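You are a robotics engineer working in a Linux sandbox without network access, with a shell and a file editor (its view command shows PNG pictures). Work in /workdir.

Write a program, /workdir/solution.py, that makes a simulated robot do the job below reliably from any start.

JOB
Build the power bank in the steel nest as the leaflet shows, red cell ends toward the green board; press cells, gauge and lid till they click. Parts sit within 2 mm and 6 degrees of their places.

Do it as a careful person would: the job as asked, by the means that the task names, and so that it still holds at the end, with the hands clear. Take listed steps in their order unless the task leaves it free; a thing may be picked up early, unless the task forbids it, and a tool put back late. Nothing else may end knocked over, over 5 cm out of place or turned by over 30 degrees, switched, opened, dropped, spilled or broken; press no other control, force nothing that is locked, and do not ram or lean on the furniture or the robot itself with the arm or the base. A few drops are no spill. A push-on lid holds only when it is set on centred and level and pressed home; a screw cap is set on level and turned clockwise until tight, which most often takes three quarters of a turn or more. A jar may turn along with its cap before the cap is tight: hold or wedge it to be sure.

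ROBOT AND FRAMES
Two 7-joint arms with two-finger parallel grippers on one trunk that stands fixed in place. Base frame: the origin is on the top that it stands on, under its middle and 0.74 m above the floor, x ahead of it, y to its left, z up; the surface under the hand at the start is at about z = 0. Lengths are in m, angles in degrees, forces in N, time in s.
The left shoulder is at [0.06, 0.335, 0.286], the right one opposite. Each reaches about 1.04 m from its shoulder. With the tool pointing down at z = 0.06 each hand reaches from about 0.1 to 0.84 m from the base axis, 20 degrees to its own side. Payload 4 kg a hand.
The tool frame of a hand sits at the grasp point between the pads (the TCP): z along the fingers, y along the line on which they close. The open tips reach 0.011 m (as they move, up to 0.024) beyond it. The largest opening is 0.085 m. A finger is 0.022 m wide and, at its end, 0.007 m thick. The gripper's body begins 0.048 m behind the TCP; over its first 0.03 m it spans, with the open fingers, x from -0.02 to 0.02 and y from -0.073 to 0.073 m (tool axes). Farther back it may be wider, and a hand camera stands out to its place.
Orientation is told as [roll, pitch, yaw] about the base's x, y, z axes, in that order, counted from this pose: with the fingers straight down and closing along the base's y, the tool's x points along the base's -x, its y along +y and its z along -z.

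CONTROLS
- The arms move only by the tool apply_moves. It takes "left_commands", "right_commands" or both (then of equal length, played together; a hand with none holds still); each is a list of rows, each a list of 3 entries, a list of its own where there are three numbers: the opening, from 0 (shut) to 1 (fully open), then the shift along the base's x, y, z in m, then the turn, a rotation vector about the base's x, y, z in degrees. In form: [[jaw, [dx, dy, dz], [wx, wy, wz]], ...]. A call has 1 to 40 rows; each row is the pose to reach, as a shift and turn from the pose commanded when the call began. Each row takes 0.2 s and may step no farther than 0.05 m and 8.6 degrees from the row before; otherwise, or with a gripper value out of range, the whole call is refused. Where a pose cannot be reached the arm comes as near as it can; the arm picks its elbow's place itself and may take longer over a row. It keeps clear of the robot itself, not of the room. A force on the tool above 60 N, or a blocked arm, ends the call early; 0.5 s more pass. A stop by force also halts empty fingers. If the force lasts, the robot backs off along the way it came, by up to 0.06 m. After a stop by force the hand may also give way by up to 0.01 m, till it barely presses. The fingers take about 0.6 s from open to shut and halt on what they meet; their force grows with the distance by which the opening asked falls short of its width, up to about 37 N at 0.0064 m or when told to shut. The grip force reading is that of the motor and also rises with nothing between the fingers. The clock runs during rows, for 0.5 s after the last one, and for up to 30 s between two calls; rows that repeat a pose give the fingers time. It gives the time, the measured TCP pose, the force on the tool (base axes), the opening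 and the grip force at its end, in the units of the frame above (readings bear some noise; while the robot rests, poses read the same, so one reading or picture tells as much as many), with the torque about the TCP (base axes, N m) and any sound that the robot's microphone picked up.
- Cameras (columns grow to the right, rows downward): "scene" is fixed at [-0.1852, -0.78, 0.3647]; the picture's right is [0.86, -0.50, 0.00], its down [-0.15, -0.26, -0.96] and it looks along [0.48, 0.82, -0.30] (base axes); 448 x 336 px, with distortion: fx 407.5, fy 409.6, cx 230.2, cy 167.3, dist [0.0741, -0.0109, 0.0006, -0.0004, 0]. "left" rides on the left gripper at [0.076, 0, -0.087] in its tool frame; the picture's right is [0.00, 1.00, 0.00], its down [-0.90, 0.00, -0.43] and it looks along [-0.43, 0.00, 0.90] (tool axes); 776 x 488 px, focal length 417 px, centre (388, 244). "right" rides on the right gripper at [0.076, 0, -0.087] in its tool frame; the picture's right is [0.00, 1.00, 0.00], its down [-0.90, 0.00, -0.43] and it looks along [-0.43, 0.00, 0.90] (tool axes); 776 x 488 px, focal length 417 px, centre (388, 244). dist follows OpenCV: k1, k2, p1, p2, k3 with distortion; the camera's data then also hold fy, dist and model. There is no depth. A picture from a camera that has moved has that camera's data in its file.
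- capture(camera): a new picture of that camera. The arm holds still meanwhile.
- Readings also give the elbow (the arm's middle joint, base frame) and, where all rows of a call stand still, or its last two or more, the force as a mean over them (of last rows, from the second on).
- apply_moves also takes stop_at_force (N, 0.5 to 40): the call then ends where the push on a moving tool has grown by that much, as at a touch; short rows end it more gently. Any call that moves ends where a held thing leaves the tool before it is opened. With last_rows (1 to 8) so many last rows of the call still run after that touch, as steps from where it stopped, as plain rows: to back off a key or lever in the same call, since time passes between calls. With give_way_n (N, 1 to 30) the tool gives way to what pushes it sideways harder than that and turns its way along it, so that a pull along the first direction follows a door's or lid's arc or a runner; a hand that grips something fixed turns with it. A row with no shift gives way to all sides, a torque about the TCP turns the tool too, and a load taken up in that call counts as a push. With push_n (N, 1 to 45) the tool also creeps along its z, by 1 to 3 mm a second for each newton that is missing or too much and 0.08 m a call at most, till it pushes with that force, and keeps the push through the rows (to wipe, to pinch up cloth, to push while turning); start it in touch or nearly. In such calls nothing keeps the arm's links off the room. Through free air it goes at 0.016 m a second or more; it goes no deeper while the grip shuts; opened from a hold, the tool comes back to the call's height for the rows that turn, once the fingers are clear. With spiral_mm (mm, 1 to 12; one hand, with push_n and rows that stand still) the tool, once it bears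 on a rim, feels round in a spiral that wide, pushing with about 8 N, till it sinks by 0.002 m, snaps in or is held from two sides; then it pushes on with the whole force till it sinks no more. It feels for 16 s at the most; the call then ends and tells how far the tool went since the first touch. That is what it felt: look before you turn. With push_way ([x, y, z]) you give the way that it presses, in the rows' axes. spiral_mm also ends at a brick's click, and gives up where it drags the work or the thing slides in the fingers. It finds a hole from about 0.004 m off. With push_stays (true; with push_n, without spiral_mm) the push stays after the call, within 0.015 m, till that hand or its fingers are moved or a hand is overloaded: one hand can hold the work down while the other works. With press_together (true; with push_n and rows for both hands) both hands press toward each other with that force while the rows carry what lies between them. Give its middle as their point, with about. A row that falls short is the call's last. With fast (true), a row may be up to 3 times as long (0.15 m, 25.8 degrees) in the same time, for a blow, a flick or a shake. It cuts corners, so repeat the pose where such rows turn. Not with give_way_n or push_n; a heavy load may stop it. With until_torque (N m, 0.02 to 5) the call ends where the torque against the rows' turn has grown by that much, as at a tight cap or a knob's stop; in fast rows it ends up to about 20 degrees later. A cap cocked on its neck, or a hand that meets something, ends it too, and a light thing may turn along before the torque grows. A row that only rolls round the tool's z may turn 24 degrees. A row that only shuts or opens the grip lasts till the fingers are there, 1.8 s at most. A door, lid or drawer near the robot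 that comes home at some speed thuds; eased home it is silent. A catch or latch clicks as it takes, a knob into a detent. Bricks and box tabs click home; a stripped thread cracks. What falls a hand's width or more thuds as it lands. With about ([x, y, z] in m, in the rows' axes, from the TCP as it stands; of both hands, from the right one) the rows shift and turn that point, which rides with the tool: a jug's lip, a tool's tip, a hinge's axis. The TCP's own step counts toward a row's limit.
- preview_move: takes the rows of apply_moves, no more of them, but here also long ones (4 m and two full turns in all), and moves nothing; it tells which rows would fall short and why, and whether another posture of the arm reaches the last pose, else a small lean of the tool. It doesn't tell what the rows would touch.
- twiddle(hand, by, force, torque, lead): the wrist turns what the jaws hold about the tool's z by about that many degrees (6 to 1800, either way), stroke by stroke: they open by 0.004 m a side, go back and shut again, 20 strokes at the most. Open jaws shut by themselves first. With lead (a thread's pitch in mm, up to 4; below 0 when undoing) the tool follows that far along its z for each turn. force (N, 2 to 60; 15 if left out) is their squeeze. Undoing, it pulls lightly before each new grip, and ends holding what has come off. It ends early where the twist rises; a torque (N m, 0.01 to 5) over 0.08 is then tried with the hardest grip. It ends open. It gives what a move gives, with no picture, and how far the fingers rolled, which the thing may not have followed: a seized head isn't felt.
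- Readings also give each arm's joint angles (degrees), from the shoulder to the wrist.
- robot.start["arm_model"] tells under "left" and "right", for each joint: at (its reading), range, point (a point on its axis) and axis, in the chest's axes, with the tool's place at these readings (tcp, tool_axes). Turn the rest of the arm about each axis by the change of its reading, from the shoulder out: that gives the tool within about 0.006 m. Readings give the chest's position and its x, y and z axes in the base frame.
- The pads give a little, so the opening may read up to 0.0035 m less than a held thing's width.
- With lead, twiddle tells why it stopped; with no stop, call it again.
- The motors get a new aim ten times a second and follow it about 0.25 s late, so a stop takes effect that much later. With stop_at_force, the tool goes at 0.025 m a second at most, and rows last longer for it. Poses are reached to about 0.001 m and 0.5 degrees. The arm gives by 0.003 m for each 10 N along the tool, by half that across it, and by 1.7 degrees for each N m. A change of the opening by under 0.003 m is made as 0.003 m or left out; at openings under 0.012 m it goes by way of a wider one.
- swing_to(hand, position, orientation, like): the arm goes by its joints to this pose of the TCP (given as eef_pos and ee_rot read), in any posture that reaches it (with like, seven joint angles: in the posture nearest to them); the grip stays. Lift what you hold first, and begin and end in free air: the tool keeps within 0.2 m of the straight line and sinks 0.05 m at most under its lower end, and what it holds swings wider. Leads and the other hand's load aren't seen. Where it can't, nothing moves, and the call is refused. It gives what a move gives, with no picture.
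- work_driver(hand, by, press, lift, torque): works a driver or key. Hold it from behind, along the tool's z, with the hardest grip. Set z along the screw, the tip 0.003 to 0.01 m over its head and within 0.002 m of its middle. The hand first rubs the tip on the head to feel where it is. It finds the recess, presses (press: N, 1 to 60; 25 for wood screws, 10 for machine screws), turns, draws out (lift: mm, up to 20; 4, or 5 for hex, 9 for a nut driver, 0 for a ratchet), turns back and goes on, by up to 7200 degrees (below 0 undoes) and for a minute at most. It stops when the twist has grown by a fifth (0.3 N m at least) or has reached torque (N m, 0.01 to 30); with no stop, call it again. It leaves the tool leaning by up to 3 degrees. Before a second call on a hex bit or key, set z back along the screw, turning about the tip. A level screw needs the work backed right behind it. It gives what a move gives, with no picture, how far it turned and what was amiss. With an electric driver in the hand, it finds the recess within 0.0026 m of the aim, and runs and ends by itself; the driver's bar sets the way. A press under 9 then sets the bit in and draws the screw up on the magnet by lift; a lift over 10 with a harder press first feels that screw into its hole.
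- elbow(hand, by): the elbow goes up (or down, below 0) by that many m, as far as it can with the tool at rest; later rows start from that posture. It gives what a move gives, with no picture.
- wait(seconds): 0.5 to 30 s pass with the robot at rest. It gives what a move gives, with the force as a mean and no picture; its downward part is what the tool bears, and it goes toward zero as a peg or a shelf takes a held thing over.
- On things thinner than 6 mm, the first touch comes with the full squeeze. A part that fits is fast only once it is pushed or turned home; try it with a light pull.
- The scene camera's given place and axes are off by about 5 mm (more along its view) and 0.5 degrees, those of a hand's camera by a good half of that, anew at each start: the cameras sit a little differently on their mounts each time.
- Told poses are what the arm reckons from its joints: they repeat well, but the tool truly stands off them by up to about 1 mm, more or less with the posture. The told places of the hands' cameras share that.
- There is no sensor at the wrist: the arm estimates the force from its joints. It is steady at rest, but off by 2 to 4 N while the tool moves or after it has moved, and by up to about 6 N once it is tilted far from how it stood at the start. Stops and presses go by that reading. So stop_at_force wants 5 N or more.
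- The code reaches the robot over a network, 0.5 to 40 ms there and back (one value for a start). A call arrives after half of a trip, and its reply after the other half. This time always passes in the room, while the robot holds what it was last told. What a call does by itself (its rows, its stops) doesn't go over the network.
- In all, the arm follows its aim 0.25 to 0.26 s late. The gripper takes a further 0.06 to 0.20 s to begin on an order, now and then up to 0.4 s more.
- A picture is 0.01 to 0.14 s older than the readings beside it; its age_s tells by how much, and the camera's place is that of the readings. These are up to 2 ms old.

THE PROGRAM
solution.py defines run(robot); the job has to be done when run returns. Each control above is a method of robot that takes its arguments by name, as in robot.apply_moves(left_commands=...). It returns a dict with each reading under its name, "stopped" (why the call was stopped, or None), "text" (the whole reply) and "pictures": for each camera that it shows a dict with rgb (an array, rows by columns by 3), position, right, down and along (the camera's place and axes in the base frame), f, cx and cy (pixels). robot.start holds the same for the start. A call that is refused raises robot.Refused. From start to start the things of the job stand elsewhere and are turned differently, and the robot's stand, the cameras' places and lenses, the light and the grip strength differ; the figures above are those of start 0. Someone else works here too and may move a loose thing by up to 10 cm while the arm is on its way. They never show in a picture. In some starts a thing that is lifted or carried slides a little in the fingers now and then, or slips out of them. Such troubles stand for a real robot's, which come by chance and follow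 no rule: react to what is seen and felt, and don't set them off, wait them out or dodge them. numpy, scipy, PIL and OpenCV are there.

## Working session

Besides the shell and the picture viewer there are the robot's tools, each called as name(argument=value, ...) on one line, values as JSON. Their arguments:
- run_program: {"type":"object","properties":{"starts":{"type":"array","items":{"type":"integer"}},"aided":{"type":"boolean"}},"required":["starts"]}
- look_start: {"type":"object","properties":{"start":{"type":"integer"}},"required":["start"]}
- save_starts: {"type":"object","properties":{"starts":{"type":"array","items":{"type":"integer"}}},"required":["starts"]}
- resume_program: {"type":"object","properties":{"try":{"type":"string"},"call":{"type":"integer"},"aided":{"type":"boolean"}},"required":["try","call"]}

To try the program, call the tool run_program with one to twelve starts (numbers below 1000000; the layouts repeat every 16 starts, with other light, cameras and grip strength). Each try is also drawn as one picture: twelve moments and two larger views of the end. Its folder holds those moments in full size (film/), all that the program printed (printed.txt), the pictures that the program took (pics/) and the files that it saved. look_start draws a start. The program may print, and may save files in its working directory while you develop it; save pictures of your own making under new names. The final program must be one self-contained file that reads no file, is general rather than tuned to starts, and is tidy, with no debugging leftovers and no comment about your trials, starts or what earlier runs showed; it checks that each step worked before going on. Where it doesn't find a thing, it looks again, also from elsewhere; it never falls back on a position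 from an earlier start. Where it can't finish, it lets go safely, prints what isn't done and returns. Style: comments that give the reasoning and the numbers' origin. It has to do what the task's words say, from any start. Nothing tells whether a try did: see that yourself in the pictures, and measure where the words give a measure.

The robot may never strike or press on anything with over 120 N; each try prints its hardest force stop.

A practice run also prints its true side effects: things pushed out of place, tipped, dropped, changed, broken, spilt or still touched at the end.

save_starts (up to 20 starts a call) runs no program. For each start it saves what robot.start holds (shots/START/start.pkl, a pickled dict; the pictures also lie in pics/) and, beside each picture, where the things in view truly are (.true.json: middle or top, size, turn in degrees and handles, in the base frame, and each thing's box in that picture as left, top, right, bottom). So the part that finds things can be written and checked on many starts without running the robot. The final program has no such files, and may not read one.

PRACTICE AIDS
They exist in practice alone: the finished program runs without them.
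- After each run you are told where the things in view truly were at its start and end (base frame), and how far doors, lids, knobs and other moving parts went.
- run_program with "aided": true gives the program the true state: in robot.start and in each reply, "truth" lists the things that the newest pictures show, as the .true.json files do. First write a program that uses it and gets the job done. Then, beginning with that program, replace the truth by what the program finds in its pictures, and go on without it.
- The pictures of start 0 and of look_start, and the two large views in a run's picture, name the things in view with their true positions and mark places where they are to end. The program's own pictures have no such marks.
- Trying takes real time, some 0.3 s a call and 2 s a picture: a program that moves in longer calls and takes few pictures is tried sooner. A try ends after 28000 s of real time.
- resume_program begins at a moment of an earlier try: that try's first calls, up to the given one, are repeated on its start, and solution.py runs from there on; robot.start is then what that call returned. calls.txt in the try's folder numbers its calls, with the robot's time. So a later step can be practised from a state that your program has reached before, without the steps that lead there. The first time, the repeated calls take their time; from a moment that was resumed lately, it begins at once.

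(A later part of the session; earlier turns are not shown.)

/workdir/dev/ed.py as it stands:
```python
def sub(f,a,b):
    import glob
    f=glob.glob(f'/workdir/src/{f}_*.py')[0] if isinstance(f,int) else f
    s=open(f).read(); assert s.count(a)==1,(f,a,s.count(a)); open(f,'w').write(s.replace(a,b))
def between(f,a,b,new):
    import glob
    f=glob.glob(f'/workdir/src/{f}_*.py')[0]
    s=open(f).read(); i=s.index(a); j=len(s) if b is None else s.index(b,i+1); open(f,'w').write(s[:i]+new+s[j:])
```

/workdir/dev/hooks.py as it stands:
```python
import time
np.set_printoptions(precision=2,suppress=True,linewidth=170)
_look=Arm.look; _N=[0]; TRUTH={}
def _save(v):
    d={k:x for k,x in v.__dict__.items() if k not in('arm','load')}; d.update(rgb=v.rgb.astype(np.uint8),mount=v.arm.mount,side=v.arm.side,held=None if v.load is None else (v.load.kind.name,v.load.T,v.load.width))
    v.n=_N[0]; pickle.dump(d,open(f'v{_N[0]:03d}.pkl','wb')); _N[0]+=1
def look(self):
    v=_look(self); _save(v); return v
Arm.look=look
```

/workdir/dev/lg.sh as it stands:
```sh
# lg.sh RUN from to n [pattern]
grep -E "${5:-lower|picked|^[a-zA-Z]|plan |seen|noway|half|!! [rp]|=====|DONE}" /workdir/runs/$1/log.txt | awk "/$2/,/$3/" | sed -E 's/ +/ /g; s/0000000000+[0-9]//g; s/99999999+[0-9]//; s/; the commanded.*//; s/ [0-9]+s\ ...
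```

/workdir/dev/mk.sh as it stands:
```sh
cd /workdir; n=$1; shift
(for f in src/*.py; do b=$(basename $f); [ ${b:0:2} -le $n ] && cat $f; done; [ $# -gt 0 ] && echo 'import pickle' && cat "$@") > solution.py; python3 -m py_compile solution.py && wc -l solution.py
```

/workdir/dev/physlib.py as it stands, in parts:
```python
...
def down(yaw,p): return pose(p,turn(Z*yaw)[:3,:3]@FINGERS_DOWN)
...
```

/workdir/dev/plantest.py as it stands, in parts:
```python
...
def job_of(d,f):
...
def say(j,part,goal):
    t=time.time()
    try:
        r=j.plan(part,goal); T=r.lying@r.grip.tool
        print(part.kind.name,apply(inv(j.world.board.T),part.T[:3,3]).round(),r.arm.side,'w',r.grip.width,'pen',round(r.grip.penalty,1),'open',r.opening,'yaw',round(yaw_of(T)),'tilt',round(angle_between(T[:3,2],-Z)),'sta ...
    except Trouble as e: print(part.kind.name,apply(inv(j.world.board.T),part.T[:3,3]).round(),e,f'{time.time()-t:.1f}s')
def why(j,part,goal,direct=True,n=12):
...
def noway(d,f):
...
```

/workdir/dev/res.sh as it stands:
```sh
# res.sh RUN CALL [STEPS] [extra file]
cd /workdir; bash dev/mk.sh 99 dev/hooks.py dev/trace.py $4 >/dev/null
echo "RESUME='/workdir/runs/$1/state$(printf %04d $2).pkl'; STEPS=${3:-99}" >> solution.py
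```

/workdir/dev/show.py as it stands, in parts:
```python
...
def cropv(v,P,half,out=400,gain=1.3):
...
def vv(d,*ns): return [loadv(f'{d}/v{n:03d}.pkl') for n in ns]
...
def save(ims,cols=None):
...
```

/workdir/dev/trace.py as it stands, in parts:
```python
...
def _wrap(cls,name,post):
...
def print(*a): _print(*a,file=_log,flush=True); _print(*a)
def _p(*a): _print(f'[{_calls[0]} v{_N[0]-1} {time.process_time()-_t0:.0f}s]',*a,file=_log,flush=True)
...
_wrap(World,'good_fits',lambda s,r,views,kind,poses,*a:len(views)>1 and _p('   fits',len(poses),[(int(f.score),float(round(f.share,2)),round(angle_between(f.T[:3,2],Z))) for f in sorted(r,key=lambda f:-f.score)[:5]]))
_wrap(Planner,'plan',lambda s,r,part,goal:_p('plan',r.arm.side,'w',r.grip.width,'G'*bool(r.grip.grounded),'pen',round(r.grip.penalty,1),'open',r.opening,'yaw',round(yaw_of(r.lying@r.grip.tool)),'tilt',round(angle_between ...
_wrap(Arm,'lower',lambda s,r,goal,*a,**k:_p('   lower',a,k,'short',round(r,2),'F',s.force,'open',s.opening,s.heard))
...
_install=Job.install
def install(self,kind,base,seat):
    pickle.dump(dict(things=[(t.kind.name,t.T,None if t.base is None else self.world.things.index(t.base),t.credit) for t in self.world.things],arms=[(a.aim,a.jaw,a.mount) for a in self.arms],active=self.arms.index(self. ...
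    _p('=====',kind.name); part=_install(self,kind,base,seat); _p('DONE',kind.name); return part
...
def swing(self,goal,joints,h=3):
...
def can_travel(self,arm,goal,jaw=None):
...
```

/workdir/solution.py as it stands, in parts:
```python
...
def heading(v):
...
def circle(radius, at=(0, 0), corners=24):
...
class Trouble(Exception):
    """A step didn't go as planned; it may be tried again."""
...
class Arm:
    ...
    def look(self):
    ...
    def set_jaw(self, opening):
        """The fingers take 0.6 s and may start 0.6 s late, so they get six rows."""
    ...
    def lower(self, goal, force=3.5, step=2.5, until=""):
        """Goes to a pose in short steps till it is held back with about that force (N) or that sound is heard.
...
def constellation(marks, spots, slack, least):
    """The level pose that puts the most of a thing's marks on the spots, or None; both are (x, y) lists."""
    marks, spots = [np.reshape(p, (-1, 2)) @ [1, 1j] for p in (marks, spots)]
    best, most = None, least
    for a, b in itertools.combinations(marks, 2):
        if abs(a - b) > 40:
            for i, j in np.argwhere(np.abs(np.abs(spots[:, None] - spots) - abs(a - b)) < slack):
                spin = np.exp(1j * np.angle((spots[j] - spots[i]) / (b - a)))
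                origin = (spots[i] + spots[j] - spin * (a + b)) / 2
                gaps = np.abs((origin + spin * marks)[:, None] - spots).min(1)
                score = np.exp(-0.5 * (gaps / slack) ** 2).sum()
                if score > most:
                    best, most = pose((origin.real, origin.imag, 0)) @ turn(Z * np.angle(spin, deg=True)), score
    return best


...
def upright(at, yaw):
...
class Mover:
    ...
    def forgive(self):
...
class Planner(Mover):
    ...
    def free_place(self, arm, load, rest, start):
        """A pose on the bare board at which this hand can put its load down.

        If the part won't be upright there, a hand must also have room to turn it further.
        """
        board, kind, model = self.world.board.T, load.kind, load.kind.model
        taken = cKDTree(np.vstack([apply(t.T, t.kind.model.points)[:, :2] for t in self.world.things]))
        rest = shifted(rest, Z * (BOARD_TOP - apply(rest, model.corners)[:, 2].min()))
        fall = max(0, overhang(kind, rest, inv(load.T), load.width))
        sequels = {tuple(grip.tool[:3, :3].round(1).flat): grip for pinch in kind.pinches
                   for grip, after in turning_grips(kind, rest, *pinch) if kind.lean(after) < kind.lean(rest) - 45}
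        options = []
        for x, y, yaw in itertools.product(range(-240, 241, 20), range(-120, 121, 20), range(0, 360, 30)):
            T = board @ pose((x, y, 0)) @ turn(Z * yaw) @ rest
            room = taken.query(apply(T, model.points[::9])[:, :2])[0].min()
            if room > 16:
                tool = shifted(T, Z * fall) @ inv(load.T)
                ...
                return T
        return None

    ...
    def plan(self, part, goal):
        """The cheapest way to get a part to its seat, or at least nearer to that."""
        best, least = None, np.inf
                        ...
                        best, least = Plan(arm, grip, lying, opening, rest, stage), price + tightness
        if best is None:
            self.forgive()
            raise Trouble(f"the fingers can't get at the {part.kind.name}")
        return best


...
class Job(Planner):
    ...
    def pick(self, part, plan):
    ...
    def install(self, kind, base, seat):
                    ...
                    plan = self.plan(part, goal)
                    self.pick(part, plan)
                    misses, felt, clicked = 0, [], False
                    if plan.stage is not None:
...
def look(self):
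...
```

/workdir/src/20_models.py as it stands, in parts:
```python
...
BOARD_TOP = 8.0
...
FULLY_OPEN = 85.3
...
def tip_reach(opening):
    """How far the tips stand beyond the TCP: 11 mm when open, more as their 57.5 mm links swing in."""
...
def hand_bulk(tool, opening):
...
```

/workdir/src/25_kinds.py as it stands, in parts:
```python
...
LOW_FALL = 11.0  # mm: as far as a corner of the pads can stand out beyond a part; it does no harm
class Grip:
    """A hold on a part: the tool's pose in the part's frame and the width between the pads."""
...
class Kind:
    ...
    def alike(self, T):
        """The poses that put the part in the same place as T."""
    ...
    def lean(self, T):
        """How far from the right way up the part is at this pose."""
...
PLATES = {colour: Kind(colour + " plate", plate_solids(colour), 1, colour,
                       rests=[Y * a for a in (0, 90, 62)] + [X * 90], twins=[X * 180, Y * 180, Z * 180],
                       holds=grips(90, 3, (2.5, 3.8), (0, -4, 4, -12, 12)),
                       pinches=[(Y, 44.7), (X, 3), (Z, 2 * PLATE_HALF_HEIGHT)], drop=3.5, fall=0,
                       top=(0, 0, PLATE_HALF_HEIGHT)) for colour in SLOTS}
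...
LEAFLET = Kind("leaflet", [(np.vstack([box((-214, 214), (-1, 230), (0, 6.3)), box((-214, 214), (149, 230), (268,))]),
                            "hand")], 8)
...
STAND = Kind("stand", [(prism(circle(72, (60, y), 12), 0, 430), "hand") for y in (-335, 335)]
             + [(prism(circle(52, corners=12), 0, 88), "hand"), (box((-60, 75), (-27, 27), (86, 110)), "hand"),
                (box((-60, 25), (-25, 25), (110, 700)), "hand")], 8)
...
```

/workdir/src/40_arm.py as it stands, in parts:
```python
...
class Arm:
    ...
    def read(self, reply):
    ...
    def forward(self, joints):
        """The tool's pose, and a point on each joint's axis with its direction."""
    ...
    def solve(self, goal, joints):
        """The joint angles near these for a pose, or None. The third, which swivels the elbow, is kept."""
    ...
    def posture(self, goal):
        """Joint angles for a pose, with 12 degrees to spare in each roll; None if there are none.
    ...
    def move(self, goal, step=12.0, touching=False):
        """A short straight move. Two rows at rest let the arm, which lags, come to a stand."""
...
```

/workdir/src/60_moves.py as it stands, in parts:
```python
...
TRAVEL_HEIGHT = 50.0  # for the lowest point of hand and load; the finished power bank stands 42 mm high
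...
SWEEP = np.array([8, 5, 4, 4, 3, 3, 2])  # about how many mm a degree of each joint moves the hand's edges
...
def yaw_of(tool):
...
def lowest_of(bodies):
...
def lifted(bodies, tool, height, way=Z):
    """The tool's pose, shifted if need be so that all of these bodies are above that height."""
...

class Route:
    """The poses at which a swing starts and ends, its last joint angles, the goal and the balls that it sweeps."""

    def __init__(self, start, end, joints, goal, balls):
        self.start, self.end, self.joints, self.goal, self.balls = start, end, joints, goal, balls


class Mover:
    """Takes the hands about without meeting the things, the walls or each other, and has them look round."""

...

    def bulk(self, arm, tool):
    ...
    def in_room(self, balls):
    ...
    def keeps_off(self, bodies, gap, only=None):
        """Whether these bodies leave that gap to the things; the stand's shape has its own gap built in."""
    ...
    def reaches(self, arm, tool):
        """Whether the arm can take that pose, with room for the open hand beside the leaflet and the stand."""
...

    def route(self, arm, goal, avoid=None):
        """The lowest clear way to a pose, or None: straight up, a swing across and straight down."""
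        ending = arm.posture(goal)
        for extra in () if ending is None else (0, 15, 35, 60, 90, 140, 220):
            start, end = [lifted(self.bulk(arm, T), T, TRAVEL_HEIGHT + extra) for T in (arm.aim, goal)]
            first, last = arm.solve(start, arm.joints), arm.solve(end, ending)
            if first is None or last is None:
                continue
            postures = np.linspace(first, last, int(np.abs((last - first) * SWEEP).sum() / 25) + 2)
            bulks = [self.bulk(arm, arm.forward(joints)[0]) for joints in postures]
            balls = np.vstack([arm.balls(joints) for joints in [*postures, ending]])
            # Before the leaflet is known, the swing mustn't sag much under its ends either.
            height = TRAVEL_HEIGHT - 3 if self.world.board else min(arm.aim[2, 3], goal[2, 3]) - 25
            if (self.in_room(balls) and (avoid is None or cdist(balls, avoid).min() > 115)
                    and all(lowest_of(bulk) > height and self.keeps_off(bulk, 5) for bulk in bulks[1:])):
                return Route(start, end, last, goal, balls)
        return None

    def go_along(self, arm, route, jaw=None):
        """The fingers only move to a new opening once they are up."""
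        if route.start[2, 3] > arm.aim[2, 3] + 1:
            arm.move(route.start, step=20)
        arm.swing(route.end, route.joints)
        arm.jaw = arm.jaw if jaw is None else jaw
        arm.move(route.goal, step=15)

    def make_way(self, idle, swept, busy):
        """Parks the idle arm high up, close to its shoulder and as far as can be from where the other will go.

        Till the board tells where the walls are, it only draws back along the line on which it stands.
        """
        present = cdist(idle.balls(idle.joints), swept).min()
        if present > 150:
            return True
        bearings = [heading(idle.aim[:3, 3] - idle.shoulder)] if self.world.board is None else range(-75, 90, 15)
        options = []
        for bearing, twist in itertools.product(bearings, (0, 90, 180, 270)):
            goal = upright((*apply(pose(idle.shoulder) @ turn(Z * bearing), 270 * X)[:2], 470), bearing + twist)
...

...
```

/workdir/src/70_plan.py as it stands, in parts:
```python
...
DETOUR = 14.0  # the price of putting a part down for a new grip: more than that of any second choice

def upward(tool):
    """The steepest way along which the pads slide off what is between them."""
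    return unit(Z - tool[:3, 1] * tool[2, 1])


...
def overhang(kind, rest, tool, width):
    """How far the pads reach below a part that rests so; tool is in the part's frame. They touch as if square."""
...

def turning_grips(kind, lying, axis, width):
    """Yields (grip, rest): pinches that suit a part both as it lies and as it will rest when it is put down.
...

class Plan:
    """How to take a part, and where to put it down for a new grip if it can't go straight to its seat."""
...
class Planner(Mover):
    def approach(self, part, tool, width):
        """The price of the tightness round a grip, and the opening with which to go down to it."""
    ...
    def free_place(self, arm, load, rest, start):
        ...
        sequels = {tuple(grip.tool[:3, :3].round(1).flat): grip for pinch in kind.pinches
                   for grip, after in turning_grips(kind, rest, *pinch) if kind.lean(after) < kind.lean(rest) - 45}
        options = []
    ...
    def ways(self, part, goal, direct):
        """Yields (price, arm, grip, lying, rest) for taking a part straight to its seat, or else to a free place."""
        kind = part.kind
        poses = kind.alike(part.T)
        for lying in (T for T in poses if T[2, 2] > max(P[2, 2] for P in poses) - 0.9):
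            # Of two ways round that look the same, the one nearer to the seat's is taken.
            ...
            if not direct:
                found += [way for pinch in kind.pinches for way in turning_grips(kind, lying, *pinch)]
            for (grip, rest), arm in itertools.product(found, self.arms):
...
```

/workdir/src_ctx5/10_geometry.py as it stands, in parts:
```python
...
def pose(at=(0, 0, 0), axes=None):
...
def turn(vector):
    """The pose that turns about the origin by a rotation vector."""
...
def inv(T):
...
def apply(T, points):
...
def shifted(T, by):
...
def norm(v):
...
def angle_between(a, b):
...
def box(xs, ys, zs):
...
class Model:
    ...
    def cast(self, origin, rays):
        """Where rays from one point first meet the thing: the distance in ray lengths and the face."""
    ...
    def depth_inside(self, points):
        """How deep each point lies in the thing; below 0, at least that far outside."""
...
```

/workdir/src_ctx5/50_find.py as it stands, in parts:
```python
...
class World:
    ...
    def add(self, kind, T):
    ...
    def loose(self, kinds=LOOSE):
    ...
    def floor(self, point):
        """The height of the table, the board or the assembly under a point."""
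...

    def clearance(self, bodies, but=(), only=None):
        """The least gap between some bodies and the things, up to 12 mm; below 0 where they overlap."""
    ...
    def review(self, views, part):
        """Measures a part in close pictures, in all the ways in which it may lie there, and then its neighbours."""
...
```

resume_program(try="030_start9", call=64, aided=true)

```text
start 9: the program ran to its end; ended at 939 s after 454 calls; force stops 0; side effects: none; picture: runs/031_start9/film.png
truly, at the start (base frame, m): power bank shell middle [0.431, -0.078, 0.016], turned -90.0 degrees; black contact plate middle [0.382, -0.008, 0.017], turned 18.0 degrees; yellow contact plate middle [0.383, -0.277, 0.017], turned 102.0 degrees; red contact plate middle [0.158, -0.293, 0.007], turned -23.0 degrees; charger board middle [0.258, -0.229, 0.02], turned 0.0 degrees; push button middle [0.329, -0.332, 0.014], turned 141.0 degrees; round cell middle [0.304, 0.142, 0.017], turned -169.0 degrees; round cell middle [0.389, 0.149, 0.017], turned -94.0 degrees; round cell middle [0.394, 0.046, 0.017], turned 3.0 degrees; round cell middle [0.195, 0.178, 0.017], turned 168.0 degrees; charge gauge middle [0.288, -0.299, 0.02], turned -90.0 degrees; power bank lid middle [0.161, -0.066, 0.013], turned 107.0 degrees; power bank leaflet middle [0.577, -0.084, 0.133], turned -89.0 degrees; assembly nest middle [0.305, -0.064, 0.015], turned -90.0 degrees; battery job board middle [0.313, -0.064, 0.008], turned -90.0 degrees
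truly, at the end (base frame, m): power bank shell middle [0.305, -0.064, 0.024], turned -90.0 degrees; black contact plate middle [0.305, 0.024, 0.026], turned 90.0 degrees; yellow contact plate middle [0.305, -0.046, 0.026], turned -90.0 degrees; red contact plate middle [0.393, -0.065, 0.017], turned 30.0 degrees; charger board middle [0.258, -0.229, 0.02], turned 0.0 degrees; push button middle [0.329, -0.332, 0.014], turned 141.0 degrees; round cell middle [0.389, 0.149, 0.017], turned -93.0 degrees; round cell middle [0.394, 0.046, 0.017], turned 3.0 degrees; round cell middle [0.195, 0.178, 0.017], turned 168.0 degrees; charge gauge middle [0.288, -0.299, 0.02], turned -90.0 degrees; power bank lid middle [0.161, -0.066, 0.013], turned 107.0 degrees; assembly nest middle [0.305, -0.064, 0.015], turned -90.0 degrees; battery job board middle [0.313, -0.064, 0.008], turned -90.0 degrees; power bank leaflet middle [0.577, -0.084, 0.133], turned -89.0 degrees
red plate: stopped in row 3 (right hand): the held thing left the tool; the commanded pose is now the measured one
red plate: the left arm has no clear way
red plate: the fingers can't get at the red plate
red plate: stopped in row 4 (right hand): the held thing left the tool; the commanded pose is now the measured one
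red plate: the fingers can't get at the red plate
red plate: the fingers can't get at the red plate
red plate: the fingers can't get at the red plate
red plate: the fingers can't get at the red plate
red plate: the fingers can't get at the red plate
red plate: the fingers can't get at the red plate
red plate: the fingers can't get at the red plate
red plate: the fingers can't get at the red plate
red plate: the fingers can't get at the red plate
red plate: the left arm has no clear way
red plate: the fingers can't get at the red plate
red plate: the fingers can't get at the red plate
red plate: the fingers can't get at the red plate
red plate: the fingers can't get at the red plate
red plate: the fingers can't get at the red plate
red plate: the fingers can't get at the red plate
red plate: the fingers can't get at the red plate
red plate: the fingers can't get at the red plate
NOT DONE the red plate couldn't be fitted
```

```bash
cd /workdir; bash dev/lg.sh 031_start9 'black' 'XXX' 62; ls runs/031_start9/noway*
```

```text
[64 v-1] ===== black plate
[70 v1] seen black plate at [372.8 -11.1 10.6]  right true-est [ 0.2 0.1 -0.6] yaw -173.0 tilt 90
[70 v1] plan right w 44.7 G pen 29.8 open 58.7 yaw -162 tilt 0 stage [213.78 -4.47 10.62]
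[80 v2] lower {f5, s5} short -0.48 F [-0.6 -0.2 0.8]
[89 v2] lower {f2.4, s0.8} short 2.22 F [-0.9 0.1 3.7]
[91 v2] picked 45.1 0.1
[100 v3] lower {f3, s4} short -0.03 F [-0.9 1.2 0.7]
[105 v3] lower {f1.6, s0.7} short 4.27 F [-0.7 1.4 3.8]
[116 v5] seen black plate at [213.7 -4.3 9.8]  right true-est [0.3 0.3 0.2] yaw 148.0 tilt 90
[116 v5] plan right w 44.7 G pen 19.3 open 58.7 yaw 0 tilt 61 stage [393.69 -64.76 16.26]
[127 v6] lower {f5, s5} short -0.01 F [ 1.3 -0.5 2.4]
[134 v6] lower {f2.4, s0.8} short 4.59 F [ 2.9 -0.5 4. ]
[136 v6] picked 45.1 -4.1
[145 v7] lower {f3, s4} short 0.0 F [0.1 0.9 0.2]
[150 v7] lower {f1.6, s0.7} short 5.4 F [-0.3 1.4 3.1]
[159 v9] seen black plate at [394. -64.4 17.1]  right true-est [ 0. 0.4 -0.1] yaw 180.0 tilt 180
[159 v9] plan right w 3 pen 0 open 17 yaw 90 tilt 0 stage None
[169 v10] lower {f5, s5} short 0.14 F [-0.9 -0.1 0.8]
[171 v10] picked 2.7 2.7
[185 v11] lower {f4} short 1.0 F [-0.6 0.2 0.7]
[193 v13] seen black plate at [304.8 23.4 25.9]  right true-est [ 0.2 -0.4 0.1] yaw 90.0 tilt 179
[193 v13] DONE black plate
[193 v13] ===== yellow plate
[199 v15] seen yellow plate at [ 382.7 -277.1 16.5]  right true-est [0.3 0.1 0.5] yaw 102.0 tilt 0
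[199 v15] plan right w 3 pen 0 open 17 yaw 12 tilt 0 stage None
[210 v16] lower {f5, s5} short 0.14 F [-0.8 -0.1 0.7]
[212 v16] picked 3.5 29.3
[226 v17] lower {f4} short 0.55 F [-0.4 0.6 0.9]
[234 v19] seen yellow plate at [305.4 -46.1 26.6]  right true-est [-0.4 0.1 -0.6] yaw -90.0 tilt 0
[234 v19] DONE yellow plate
[234 v19] ===== red plate
[242 v21] seen red plate at [ 157.7 -293.5 8. ]  left true-est [-0.7 0.5 -1. ] yaw -24.0 tilt 90
[242 v21] plan right w 44.7 G pen 30.2 open 49.7 yaw 66 tilt 61 stage [393.69 -64.76 17.2 ]
[254 v22] lower {f5, s5} short -0.19 F [-1.6 0.1 0. ]
[260 v22] lower {f2.4, s0.8} short 4.45 F [-1.1 0.5 3.8]
red plate: stopped in row 3 (right hand): the held thing left the tool
[270 v24] seen red plate at [ 155.6 -293.7 7.9]  left true-est [-0.6 0.7 -0.9] yaw -24.0 tilt 90
[270 v24] plan left w 44.7 G pen 83.7 open 58.7 yaw 66 tilt 46 stage [393.69 -64.76 17.46]
[270 v24] noway left [ 149. -274. 66.] False
red plate: the left arm has no clear way
[276 v26] seen red plate at [ 155.6 -293.7 8. ]  left true-est [-0.6 0.7 -1. ] yaw -24.0 tilt 90
red plate: the fingers can't get at the red plate
[282 v28] seen red plate at [ 155.5 -293.6 7.9]  left true-est [-0.5 0.6 -0.9] yaw -24.0 tilt 90
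[282 v28] plan right w 44.7 G pen 26.4 open 58.7 yaw 66 tilt 55 stage [393.69 -64.76 17.45]
[294 v29] lower {f5, s5} short 0.32 F [-0.6 0.8 0.5]
[301 v29] lower {f2.4, s0.8} short 4.31 F [-0.6 1. 4.2]
red plate: stopped in row 4 (right hand): the held thing left the tool
[311 v31] seen red plate at [ 151.1 -296.1 7.2]  left true-est [-1.1 1.1 -1.2] yaw 0.0 tilt 93
red plate: the fingers can't get at the red plate
[314 v32] noway left [ 119. -253. 86.] False
[320 v34] seen red plate at [ 150.9 -295.9 6.6]  left true-est [-0.9 0.9 -0.6] yaw 0.0 tilt 93
red plate: the fingers can't get at the red plate
[323 v35] noway left [ 168. -329. 94.] False
[329 v37] seen red plate at [ 151.2 -295.9 6.8]  left true-est [-1.2 0.9 -0.8] yaw 0.0 tilt 93
red plate: the fingers can't get at the red plate
[332 v38] noway left [ 116. -257. 87.] False
[338 v40] seen red plate at [ 151.2 -295.7 7. ]  left true-est [-1.2 0.7 -1. ] yaw 0.0 tilt 93
red plate: the fingers can't get at the red plate
[341 v41] noway left [ 172. -329. 94.] False
[347 v43] seen red plate at [ 151. -295.9 6.8]  left true-est [-1. 0.9 -0.8] yaw 0.0 tilt 93
red plate: the fingers can't get at the red plate
[350 v44] noway left [ 115. -261. 88.] False
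runs/031_start9/noway0270.pkl
runs/031_start9/noway0314.pkl
runs/031_start9/noway0323.pkl
runs/031_start9/noway0332.pkl
runs/031_start9/noway0341.pkl
runs/031_start9/noway0350.pkl
runs/031_start9/noway0359.pkl
runs/031_start9/noway0368.pkl
runs/031_start9/noway0386.pkl
```

```bash
cd /workdir; cat > /tmp/t.py <<'EOF'
exec(open('/workdir/dev/plantest.py').read())
d='runs/031_start9'; j=job_of(d,d+'/state0234.pkl'); K=PLATES['red']
vs=vv(d,20,21,22,30,31); part=j.world.loose([K])[0]
j.world.review(vs[:2],part); print(part.T.round(2)); print(apply(inv(j.world.board.T),part.corners).min(0),apply(inv(j.world.board.T),part.corners).max(0))
save([cropv(v,part.T[:3,3],50,330) for v in vs],5)
j.active=j.arms[0]; j.arms[0].aim=vs[1].tool
seen=set()
for price,arm,grip,lying,rest in sorted(j.ways(part,np.eye(4),False),key=lambda o:o[0]):
    T=lying@grip.tool; key=(arm.side,grip.width,round(yaw_of(T)/10),round(angle_between(T[:3,2],-Z)),round(K.lean(rest)))
    if key in seen: continue
    seen.add(key); G=shifted(T,upward(T)*38)
    if arm.posture(T) is None: continue
    print(round(price,1),key,'reach',j.reaches(arm,G),'stand',round(j.world.clearance(hand_bulk(G,FULLY_OPEN),only=[STAND]),1),'app',np.round(j.approach(part,T,grip.width),1))
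noway(d,d+'/noway0270.pkl')
EOF
export OMP_NUM_THREADS=1; python3 /tmp/t.py
```

```text
[[   0.24    0.88   -0.4   157.65]
 [  -0.08   -0.39   -0.92 -293.53]
 [  -0.97    0.26   -0.02    7.95]
 [   0.      0.      0.      1.  ]]
[ 212.85 -178.7    -0.  ] [ 245.46 -132.63   14.41]
44.3 ('left', 16.9, -20, 8, 90) reach False stand -45.7 app [ inf 30.9]
45.0 ('left', 16.9, -20, 29, 90) reach False stand -58.8 app [ inf 30.9]
45.2 ('left', 16.9, -20, 15, 90) reach True stand 3.6 app [ inf 30.9]
45.5 ('left', 16.9, -2, 8, 90) reach False stand -45.7 app [ inf 30.9]
46.2 ('left', 16.9, -2, 29, 90) reach False stand -58.8 app [ inf 30.9]
46.2 ('left', 44.7, -11, 15, 90) reach False stand -44.1 app [ inf 58.7]
46.4 ('left', 44.7, -11, 61, 0) reach True stand 9.6 app [ inf 58.7]
46.4 ('left', 16.9, -2, 15, 90) reach False stand -22.0 app [ inf 30.9]
47.2 ('left', 44.7, 7, 15, 90) reach False stand -65.6 app [ inf 58.7]
48.6 ('right', 44.7, -11, 61, 0) reach True stand 9.6 app [ inf 58.7]
49.2 ('right', 44.7, 7, 61, 0) reach True stand 9.6 app [11.6 49.7]
62.5 ('left', 44.7, -11, 26, 90) reach False stand -1.5 app [15.4 53.7]
63.5 ('left', 44.7, 7, 26, 90) reach False stand -52.8 app [ inf 58.7]
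67.2 ('left', 44.7, -11, 56, 0) reach True stand 9.0 app [ inf 58.7]
68.4 ('left', 44.7, -11, 27, 90) reach False stand -68.1 app [ inf 58.7]
69.3 ('right', 44.7, -11, 56, 0) reach True stand 9.0 app [ inf 58.7]
69.4 ('left', 44.7, 7, 27, 90) reach False stand -68.1 app [ inf 58.7]
69.9 ('right', 44.7, 7, 56, 0) reach True stand 9.0 app [ 6.2 58.7]
from [ 171. -326.   96.] [ 76.  52.   2.  66. -16.  53. -96.] to [ 149. -274.   66.] [  92.   49.   30.  116. -126.   46.  159.]
0 room True low 32 stand -69 leaflet 12
15 room True low 42 stand -69 leaflet 12
50 room True low 73 stand -69 leaflet 12
120 room True low 150 stand -69 leaflet 12
220 room True low 254 stand -69 leaflet 12
```

View /workdir/pics/m.png

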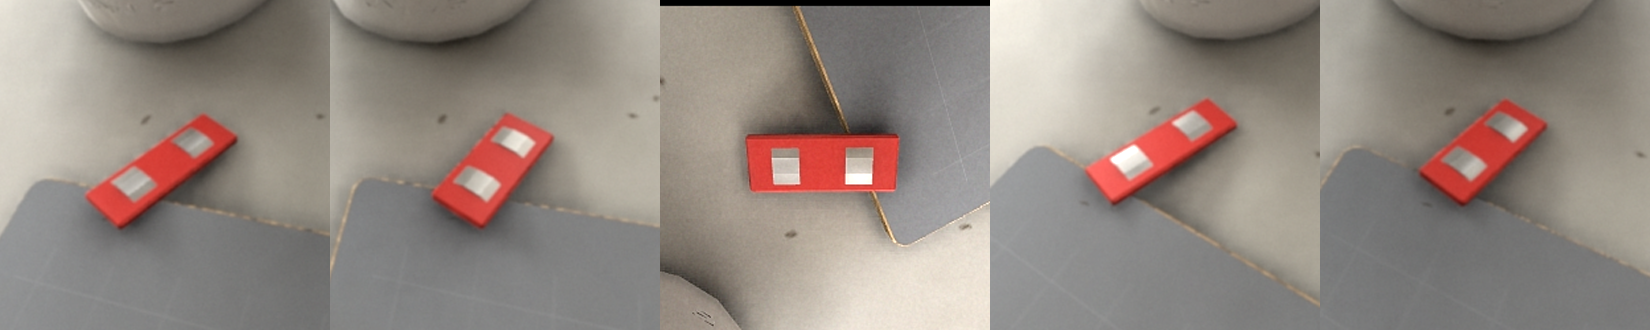

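```bash
cd /workdir; cat > /tmp/e4.py <<'EOF'
exec(open('/workdir/dev/ed.py').read())
between(70,'def turning_grips','class Plan:','''def turning_grips(kind, lying, axis, width, floor):
    """Yields (grip, rest): pinches that suit a part both as it lies and as it will rest when it is put down.

    The part may be turned about the line between the pads, by a quarter turn at the most; then the hand
    leans to one side before and to the other after it. Without a turn, a lean keeps the hand off the
    leaflet and the stand. The pads should cover much of the part, but one of their corners is low each
    time, so a small part has to be let go a little above the board. floor tells the height under points.
    """
    model = kind.model
    frame = pose(axis * (model.low + model.high) / 2) @ turn(np.cross(Y, axis) * 90)
    up = (lying @ frame)[2, :3]
    if abs(up[1]) > 0.45:
        return
    now = np.degrees(np.arctan2(up[0], up[2]))
    grid = box(np.arange(-45, 45, 0.6), (0,), np.arange(-45, 45, 0.6))
    contact = grid[model.depth_inside(apply(frame, grid + Y * (width / 2 - 0.3))) > 0]
    plenty = max(1, len(contact) * 0.6 ** 2 / 40)  # 40 mm2 of a face are as good as all of it
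    spots = contact.mean(0) + box(np.arange(-20, 20, 0.5), (0,), np.arange(-20, 20, 0.5))
    contact = np.random.default_rng(0).permutation(contact)[:120]
    fingers = np.vstack([(FINGER_UNDERSIDE + Y * width / 2) * [1, side, 1] for side in (-1, 1)])
    for then in (a for a in (0, 90, -90, 180, -180) if abs(now - a) < 115):
        rest = turn(Y * -then) @ inv(frame)
        extent, left = np.ptp(apply(rest, model.corners), axis=0), kind.lean(rest)
        if left > kind.lean(lying) + 45 or (left > 45 and extent.argmax() == 2):  # it isn't stood on end
            continue
        for lean in (0, -10, 10, -16, 16) if abs(now - then) > 45 else (0, -20, 20, -38, 38):
            tilt = (now + then) / 2 + lean
            points = apply(lying @ frame, spots[:, None] + apply(turn(Y * tilt), fingers))
            gap = (points[..., 2] - floor(points)).min(1)
            fall = np.maximum(0, overhang(kind, rest, Grip(frame, width, tilt).tool, width)
                              - spots @ (rest @ frame)[2, :3] + 0.8)
            fit = (gap > -0.2) & (fall <= (kind.fall if left < 45 else LOW_FALL))
            # Heights are seen to about 1.2 mm; tips that start on the floor are rid of that error.
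            grounded = gap[fit] < 0.5
            on_pad = (contact - spots[fit, None]) @ turn(Y * tilt)[:3, :3]
            depth = np.minimum(11 - np.abs(on_pad[..., 0]), on_pad[..., 2]) - 1.2 * ~grounded[:, None]
            cover = np.minimum(3, plenty * np.clip(depth, 0, 3).mean(1))
            price = (2 / (cover + 1e-6) ** 1.5 + 0.5 * grounded + 0.1 * fall[fit] + 0.03 * abs(lean)
                     + 0.02 * norm(spots[fit] - contact.mean(0)))
            if fit.any() and cover.max() > 0.1:
                best = price.argmin()
                for side in (1, -1):
                    tips = frame @ pose(spots[fit][best]) @ turn(Z * (90 - 90 * side))
                    yield Grip(tips, width, side * tilt, price[best] + 2 * DETOUR * left / 90, grounded[best]), rest


''')
sub(70,'''

def upward(tool):''','''# Points on the underside of a finger that stands 2.5 mm off a part: across the pad, outward, and up from its tip.
FINGER_UNDERSIDE = np.vstack([box(np.linspace(-11, 11, 5), (0, 5, 10), (0,)), box((-11, 11), (0, 5, 10), (8, 16, 26)),
                              box((-7.5, 0, 7.5), (16,), (7, 18))])


def upward(tool):''')
sub(70,"turning_grips(kind, rest, *pinch) if kind.lean(after) < kind.lean(rest) - 45}","turning_grips(kind, rest, *pinch, lambda _: BOARD_TOP)\n                   if kind.lean(after) < kind.lean(rest) - 45}")
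sub(70,"turning_grips(kind, lying, *pinch)]","turning_grips(kind, lying, *pinch, floor)]")
sub(70,"        poses = kind.alike(part.T)\n","        poses, floor = kind.alike(part.T), None if direct else self.world.relief(part)\n")
sub(50,'''    def clearance(self''','''    def relief(self, part):
        """A function that tells the height of all else under points within 90 mm of a part, or up to 1 mm beside them."""
        eye = part.T[:3, 3] * [1, 1, 0] + 5000 * Z  # from so high up the rays are as good as vertical
        rays = box(range(-90, 91), range(-90, 91), (-5000,))
        depth = np.min([t.kind.model.cast(apply(inv(t.T), eye), rays @ t.T[:3, :3])[0] for t in self.things
                        if t is not part and t.kind not in (STAND, LEAFLET)], axis=0)
        heights = cv2.dilate(5000 * (1 - np.minimum(depth, 1).reshape(181, 181)), np.ones((3, 3)))

        def height(points):
            cells = np.clip(np.rint(points - eye).astype(int) + 90, 0, 180)
            return heights[cells[..., 0], cells[..., 1]]

        return height

    def clearance(self''')
sub(50,"np.minimum(depth, 1).reshape","np.minimum(depth, 1.002).reshape")
# ---- routes with a detour
between(60,'class Route:','class Mover:','''class Route:
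    """The (pose, joint angles) between which an arm swings, its goal and the balls that it sweeps."""

    def __init__(self, stops, goal, balls):
        self.stops, self.goal, self.balls = stops, goal, balls


''')
between(60,'    def route(self','    def make_way(','''    def route(self, arm, goal, avoid=None):
        """The lowest clear way to a pose, or None: straight up, a swing across and straight down.

        Where the hand would meet the stand or the leaflet as it turns, it does so nearer to the board's middle.
        """
        ending, board = arm.posture(goal), self.world.board
        ways = [(extra, 0) for extra in (0, 15, 35, 60, 90, 140, 220)]
        ways += [(extra, inward) for inward in (0.5, 1) for extra in (30, 90, 160) if board]
        for extra, inward in () if ending is None else ways:
            tools = [lifted(self.bulk(arm, T), T, TRAVEL_HEIGHT + extra) for T in (arm.aim, goal)]
            if inward:
                tools[1:1] = [shifted(T, inward * (board.T - T)[:3, 3] * [1, 1, 0]) for T in tools]
            stops = [(T, arm.solve(T, arm.joints if k < len(tools) / 2 else ending)) for k, T in enumerate(tools)]
            if any(joints is None for _, joints in stops):
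                continue
            postures = np.vstack([np.linspace(a, b, int(np.abs((b - a) * SWEEP).sum() / 25) + 2)[1:]
                                  for (_, a), (_, b) in zip(stops, stops[1:])])
            balls = np.vstack([arm.balls(joints) for joints in [stops[0][1], *postures, ending]])
            bulks = (self.bulk(arm, arm.forward(joints)[0]) for joints in postures)
            # Before the leaflet is known, the swing mustn't sag much under its ends either.
            height = TRAVEL_HEIGHT - 3 if board else min(arm.aim[2, 3], goal[2, 3]) - 25
            if (self.in_room(balls) and (avoid is None or cdist(balls, avoid).min() > 115)
                    and all(lowest_of(bulk) > height and self.keeps_off(bulk, 5) for bulk in bulks)):
                return Route(stops, goal, balls)
        return None

    def go_along(self, arm, route, jaw=None):
        """The fingers only move to a new opening once they are up."""
        start = route.stops[0][0]
        if start[2, 3] > arm.aim[2, 3] + 1:
            arm.move(start, step=20)
        for stop in route.stops[1:]:
            arm.swing(*stop)
        arm.jaw = arm.jaw if jaw is None else jaw
        arm.move(route.goal, step=15)

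''')
EOF
python3 /tmp/e4.py && bash dev/mk.sh 99 dev/hooks.py dev/trace.py; cat > /tmp/t.py <<'EOF'
exec(open('/workdir/dev/plantest.py').read())
d='runs/031_start9'; K=PLATES['red']
for a,b in ((20,21),(30,31)):
    j=job_of(d,d+'/state0234.pkl'); vs=vv(d,a,b); part=j.world.loose([K])[0]
    j.world.review(vs[:2],part); j.active=j.arms[0]; j.arms[0].aim=vs[1].tool
    say(j,part,np.eye(4))
    seen=set(); n=0
    for price,arm,grip,lying,rest in sorted(j.ways(part,np.eye(4),False),key=lambda o:o[0]):
        T=lying@grip.tool; key=(arm.side,grip.width,round(yaw_of(T)),round(angle_between(T[:3,2],-Z)),round(K.lean(rest)),bool(grip.grounded))
        if key in seen: continue
        seen.add(key); G=shifted(T,upward(T)*38)
        if arm.posture(T) is None or not j.reaches(arm,G): continue
        print(round(price,1),key,'app',np.round(j.approach(part,T,grip.width),1),'tips',apply(inv(lying),apply(T,Z*tip_reach(grip.width))).round(1)); n+=1
        if n>6: break
for f in ('0270','0314'):
    j,goal=noway(d,d+f'/noway{f}.pkl'); t=time.time(); r=j.route(j.active,goal); print(r and len(r.stops),time.time()-t)
T=pose(Z*10)@turn(Y*90)
for pinch in K.pinches:
    print(sorted({(round(gr.penalty,1),round(angle_between((T@gr.tool)[:3,2],-Z)),round(K.lean(r)),bool(gr.grounded)) for gr,r in turning_grips(K,T,*pinch,lambda _:8)}))
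EOF
export OMP_NUM_THREADS=1; python3 /tmp/t.py | sed 's/np.float64//g'
```

```text
1946 solution.py
red plate [ 229. -156.    7.] the fingers can't get at the red plate 2.2s
red plate [ 232. -162.    6.] right w 16.9 pen 31.8 open 30.9 yaw -194 tilt 33 stage (array([214.,  16.,  11.]), 90) tight 1.2 5.9s
48.3 ('right', 16.9, -194, 33, 90, True) app [ inf 21.9] tips [0.5 3.  0. ]
from [ 171. -326.   96.] [ 76.  52.   2.  66. -16.  53. -96.] to [ 149. -274.   66.] [  92.   49.   30.  116. -126.   46.  159.]
0 room True low 32 stand -69 leaflet 12
15 room True low 42 stand -69 leaflet 12
50 room True low 73 stand -69 leaflet 12
120 room True low 150 stand -69 leaflet 12
220 room True low 254 stand -69 leaflet 12
4 0.21895241737365723
from [ 165. -330.   95.] [ 76.  53.   1.  65. -16.  53. -98.] to [ 119. -253.   86.] [ 78.  44.   0.  87. -17.  40. -97.]
0 room True low 68 stand -2 leaflet 12
15 room True low 68 stand -2 leaflet 12
50 room True low 100 stand -1 leaflet 12
120 room True low 170 stand -1 leaflet 12
220 room True low 270 stand -1 leaflet 12
4 0.07662057876586914
[((16.9), 61, 0, True), ((23.9), 55, 0, True), ((29.3), 0, 90, True), ((45.1), 20, 90, True), ((62.6), 38, 90, True)]
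[]
[((29.5), 0, 90, True), ((46.9), 20, 90, True), ((49.1), 20, 90, True), ((61.6), 38, 90, True), ((65.7), 38, 90, True)]
```

```bash
cd /workdir; cat > /tmp/t.py <<'EOF'
exec(open('/workdir/dev/plantest.py').read())
d='runs/031_start9'; K=PLATES['red']
j=job_of(d,d+'/state0234.pkl'); vs=vv(d,20,21); part=j.world.loose([K])[0]
j.world.review(vs[:2],part); j.active=j.arms[0]; j.arms[0].aim=vs[1].tool
seen=set(); n=0
for price,arm,grip,lying,rest in sorted(j.ways(part,np.eye(4),False),key=lambda o:o[0]):
    T=lying@grip.tool; key=(grip.width,round(yaw_of(T)),round(angle_between(T[:3,2],-Z)),round(K.lean(rest)),bool(grip.grounded))
    if key in seen: continue
    seen.add(key); G=shifted(T,upward(T)*38)
    print(round(price,1),key,[(a.posture(T) is not None, a.posture(G) is not None) for a in j.arms],round(j.world.clearance(hand_bulk(G,FULLY_OPEN),only=[STAND]),1),round(j.world.clearance(hand_bulk(T,grip.width),only=[STAND]),1),'tips',apply(inv(lying),apply(T,Z*tip_reach(grip.width))).round(1)); n+=1
    if n>24: break
EOF
export OMP_NUM_THREADS=1; python3 /tmp/t.py | sed 's/np.float64//g; s/True/T/g; s/False/F/g'
```

```text
44.2 (16.9, -204, 8, 90, T) [(T, T), (F, F)] -49.0 -48.2 tips [-3. 10.  0.]
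44.9 (16.9, -204, 27, 90, T) [(T, T), (F, F)] -60.2 -60.1 tips [-2.  1. -0.]
45.4 (16.9, -204, 13, 90, T) [(T, T), (F, F)] -13.7 -13.1 tips [-2.  -9.5 -0. ]
45.4 (16.9, -24, 8, 90, T) [(T, T), (F, F)] -49.0 -48.2 tips [-3. 10. -0.]
46.1 (16.9, -204, 45, 90, T) [(T, T), (F, F)] -67.7 -66.8 tips [-0.5  5.5 -0. ]
46.1 (16.9, -24, 27, 90, T) [(T, T), (F, F)] -60.2 -60.1 tips [-2.  1. -0.]
46.2 (16.9, -204, 31, 90, T) [(F, F), (F, T)] -1.9 10.5 tips [ 1.   7.5 -0. ]
46.6 (16.9, -24, 13, 90, T) [(T, T), (F, F)] -21.8 -20.9 tips [-2.  -9.5 -0. ]
47.3 (16.9, -24, 45, 90, T) [(T, T), (F, F)] -67.7 -66.8 tips [-0.5  5.5  0. ]
47.4 (16.9, -24, 31, 90, T) [(F, F), (F, T)] -12.1 -11.3 tips [ 1.   7.5 -0. ]
```

```bash
cd /workdir; cat > /tmp/e5.py <<'EOF'
exec(open('/workdir/dev/ed.py').read())
sub(70,"cover.max() > 0.1:","cover.max() > 0.16:")
sub(70,'''        if best is None:
            self.forgive()
            raise Trouble(f"the fingers can't get at the {part.kind.name}")
        return best
''','''        return best
''')
sub(70,'"""The cheapest way to get a part to its seat, or at least nearer to that."""','"""The cheapest way to get a part to its seat, or at least nearer to that; None if no grip fits."""')
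sub(80,'''    def install(self''','''    def drag(self, part):
        """Draws a part that no grip fits 40 mm toward more room, with the shut fingertips lightly on its top.

        It mustn't have to climb on the way. The hand may lean toward the board's middle, as for a look.
        """
        model, floor, middle = part.kind.model, self.world.relief(part), self.world.board.T[:3, 3]
        points, centre = apply(part.T, model.probes), apply(part.T, (model.low + model.high) / 2)
        spot = centre + Z * (100 - model.cast(apply(inv(part.T), centre + 100 * Z), -part.T[2:3, :3])[0][0])
        taken = self.world.footprints(but=[part])
        pulls = [(min(25, taken.query((points + way)[:, :2])[0].min()) - 0.6 * norm(centre + way - middle), way)
                 for way in np.c_[circle(40), np.zeros(24)]
                 if all((floor(points + way * s) - points[:, 2]).max() < 2 for s in (0.25, 0.5, 0.75, 1))]
        toward = turn(Z * heading(middle - centre))
        for _, way in sorted(pulls, key=lambda pull: -pull[0]):
            for lean, arm, yaw in itertools.product((0, 15, 30), self.arms, range(0, 360, 30)):
                tool = turn(apply(toward, Y * lean)) @ upright(Z * tip_reach(0), yaw)
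                tips = apply(tool, box((-11, 11), (-7.6, 7.6), (tip_reach(0),)))
                tool = shifted(tool, spot - tips[tips[:, 2] < tips[:, 2].min() + 1].mean(0))
                if (all(self.reaches(arm, T) and self.world.clearance(hand_bulk(T, 0), [part]) > 0.5
                        for T in (tool, shifted(tool, way / 2), shifted(tool, way)))
                        and self.can_travel(arm, shifted(tool, Z * 25), jaw=0)):
                    arm.set_jaw(0)
                    arm.lower(shifted(tool, -Z * 8), force=4, step=1.5)
                    arm.move(shifted(arm.aim, way - Z * 2), step=2, touching=True)
                    arm.move(shifted(arm.aim, Z * 25), step=5, touching=True)
                    part.T, part.laid = shifted(part.T, way / 2), False  # it may have followed, or not
                    return
        raise Trouble(f"the fingers can't get at the {part.kind.name}")

    def install(self''')
sub(80,'''                    self.pick(part, plan)
''','''                    if plan is None:
                        self.forgive()
                        self.drag(part)
                        continue
                    self.pick(part, plan)
''')
sub(70,"        taken = cKDTree(np.vstack([apply(t.T, t.kind.model.points)[:, :2] for t in self.world.things]))\n","        taken = self.world.footprints()\n")
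sub(50,"    def relief(self",'''    def footprints(self, but=()):
        """The things' edges as seen from above, ready to be asked for the nearest one."""
        return cKDTree(np.vstack([apply(t.T, t.kind.model.points)[:, :2] for t in self.things if t not in but]))

    def relief(self''')
sub('dev/trace.py',"lambda s,r,part,goal:_p('plan',","lambda s,r,part,goal:_p('plan None') if r is None else _p('plan',")
open('/workdir/dev/trace.py','a').write('''
_wrap(Job,'drag',lambda s,r,part:_p('plan dragged',s.active.side,part.T[:3,3].round(),round(angle_between(s.active.aim[:3,2],-Z))))
''')
sub('dev/plantest.py',"r=j.plan(part,goal); T=","r=j.plan(part,goal)\n        if r is None: raise Trouble('no grip')\n        T=")
EOF
python3 /tmp/e5.py; bash dev/res.sh 031_start9 234 1; sed -i 's#^RESUME=.*#&#' solution.py; tail -1 solution.py; ls runs/031_start9/start.pkl runs/031_start9/state*
```

```text
RESUME='/workdir/runs/031_start9/state0234.pkl'; STEPS=1
runs/031_start9/start.pkl
runs/031_start9/state0064.pkl
runs/031_start9/state0193.pkl
runs/031_start9/state0234.pkl
```

resume_program(try="031_start9", call=234, aided=true)

```text
start 9: the program ran to its end; ended at 948 s after 315 calls; force stops 0; side effects: none; picture: runs/032_start9/film.png
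truly, at the start (base frame, m): power bank shell middle [0.431, -0.078, 0.016], turned -90.0 degrees; black contact plate middle [0.382, -0.008, 0.017], turned 18.0 degrees; yellow contact plate middle [0.383, -0.277, 0.017], turned 102.0 degrees; red contact plate middle [0.158, -0.293, 0.007], turned -23.0 degrees; charger board middle [0.258, -0.229, 0.02], turned 0.0 degrees; push button middle [0.329, -0.332, 0.014], turned 141.0 degrees; round cell middle [0.304, 0.142, 0.017], turned -169.0 degrees; round cell middle [0.389, 0.149, 0.017], turned -94.0 degrees; round cell middle [0.394, 0.046, 0.017], turned 3.0 degrees; round cell middle [0.195, 0.178, 0.017], turned 168.0 degrees; charge gauge middle [0.288, -0.299, 0.02], turned -90.0 degrees; power bank lid middle [0.161, -0.066, 0.013], turned 107.0 degrees; power bank leaflet middle [0.577, -0.084, 0.133], turned -89.0 degrees; assembly nest middle [0.305, -0.064, 0.015], turned -90.0 degrees; battery job board middle [0.313, -0.064, 0.008], turned -90.0 degrees
truly, at the end (base frame, m): power bank shell middle [0.305, -0.064, 0.024], turned -90.0 degrees; black contact plate middle [0.305, 0.024, 0.026], turned 90.0 degrees; yellow contact plate middle [0.305, -0.046, 0.026], turned -90.0 degrees; red contact plate middle [0.305, -0.117, 0.026], turned -90.0 degrees; charger board middle [0.258, -0.229, 0.02], turned 0.0 degrees; push button middle [0.329, -0.332, 0.014], turned 141.0 degrees; round cell middle [0.389, 0.149, 0.017], turned -93.0 degrees; round cell middle [0.394, 0.046, 0.017], turned 3.0 degrees; round cell middle [0.195, 0.178, 0.017], turned 168.0 degrees; charge gauge middle [0.288, -0.299, 0.02], turned -90.0 degrees; power bank lid middle [0.161, -0.066, 0.013], turned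 107.0 degrees; assembly nest middle [0.305, -0.064, 0.015], turned -90.0 degrees; battery job board middle [0.313, -0.064, 0.008], turned -90.0 degrees; power bank leaflet middle [0.577, -0.084, 0.133], turned -89.0 degrees
```

```bash
cd /workdir; bash dev/lg.sh 032_start9 'red' 'XXX' 50
```

```text
[234 v-1] ===== red plate
[242 v1] seen red plate at [ 157.7 -293.6 7.7]  left true-est [-0.7 0.6 -0.7] yaw -24.0 tilt 90
[242 v1] plan None
[265 v1] lower {f4, s1.5} short 7.59 F [-0.7 -1.4 3.1]
[267 v1] plan dragged left [ 158. -274. 8.] 15
[274 v3] seen red plate at [ 157.8 -289.2 8.3]  left true-est [-0.8 0.2 -1.3] yaw -30.0 tilt 90
[274 v3] plan None
[297 v3] lower {f4, s1.5} short 7.49 F [-0.8 -1.3 2.3]
[299 v3] plan dragged left [ 158. -269. 8.] 15
[306 v5] seen red plate at [ 157.8 -287.3 8.2]  left true-est [-0.8 0.3 -1.2] yaw -29.0 tilt 91
[306 v5] plan None
[328 v5] lower {f4, s1.5} short 8.06 F [1. 0.4 2. ]
[330 v5] plan dragged left [ 158. -267. 8.] 15
[337 v7] seen red plate at [ 157.9 -286. 8. ]  left true-est [-0.9 1. -1. ] yaw -29.0 tilt 92
[337 v7] plan None
[359 v7] lower {f4, s1.5} short 8.04 F [-0.3 -0.1 3.2]
[361 v7] plan dragged left [ 144. -272. 8.] 15
[368 v9] seen red plate at [ 157.8 -285.4 8.2]  left true-est [-0.8 0.4 -1.2] yaw -28.0 tilt 93
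[368 v9] plan None
[391 v9] lower {f4, s1.5} short 7.9 F [-0.6 -1.6 2.3]
[393 v9] plan dragged left [ 144. -271. 8.] 15
[400 v11] seen red plate at [ 158.3 -284. 8.7]  left true-est [-1.3 0. -1.7] yaw -27.0 tilt 94
[400 v11] plan None
[423 v11] lower {f4, s1.5} short 7.68 F [ 0.5 -0.6 2.2]
[425 v11] plan dragged left [ 144. -270. 9.] 15
[432 v13] seen red plate at [ 157.3 -284.4 7.8]  left true-est [-0.3 0.4 -0.8] yaw -28.0 tilt 94
[432 v13] plan None
[454 v13] lower {f4, s1.5} short 8.41 F [0.2 0.3 3.5]
[456 v13] plan dragged left [ 143. -270. 8.] 15
[463 v15] seen red plate at [ 154.9 -284. 7.3]  left true-est [-0.9 1. -1.3] yaw 0.0 tilt 99
[463 v15] plan left w 44.7 G pen 15.6 open 58.7 yaw 45 tilt 56 stage [393.69 -64.76 17.5 ]
[478 v16] lower {f5, s5} short 0.05 F [ 0.7 0.2 -1.7]
[488 v16] lower {f2.4, s0.8} short 2.09 F [ 1.3 -1. -1.1]
[490 v16] picked 45.1 -4.6
[498 v17] lower {f3, s4} short 0.37 F [-0.4 0.5 1.2]
[504 v17] lower {f1.6, s0.7} short 5.17 F [-1.3 1.3 4. ]
[513 v19] seen red plate at [393.7 -64.9 17.7]  left true-est [-0.7 -0.1 -0.7] yaw 31.0 tilt 180
[513 v19] plan left w 3 pen 0 open 17 yaw -59 tilt 0 stage None
[524 v20] lower {f5, s5} short -0.14 F [ 0.3 -0.7 -0.3]
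[526 v20] picked 2.7 30.6
[540 v21] lower {f4} short 0.42 F [-0.7 0.9 0.5]
[548 v23] seen red plate at [ 305.5 -117.5 26.3]  left true-est [-0.5 0.5 -0.3] yaw -90.0 tilt 180
[548 v23] DONE red plate
```

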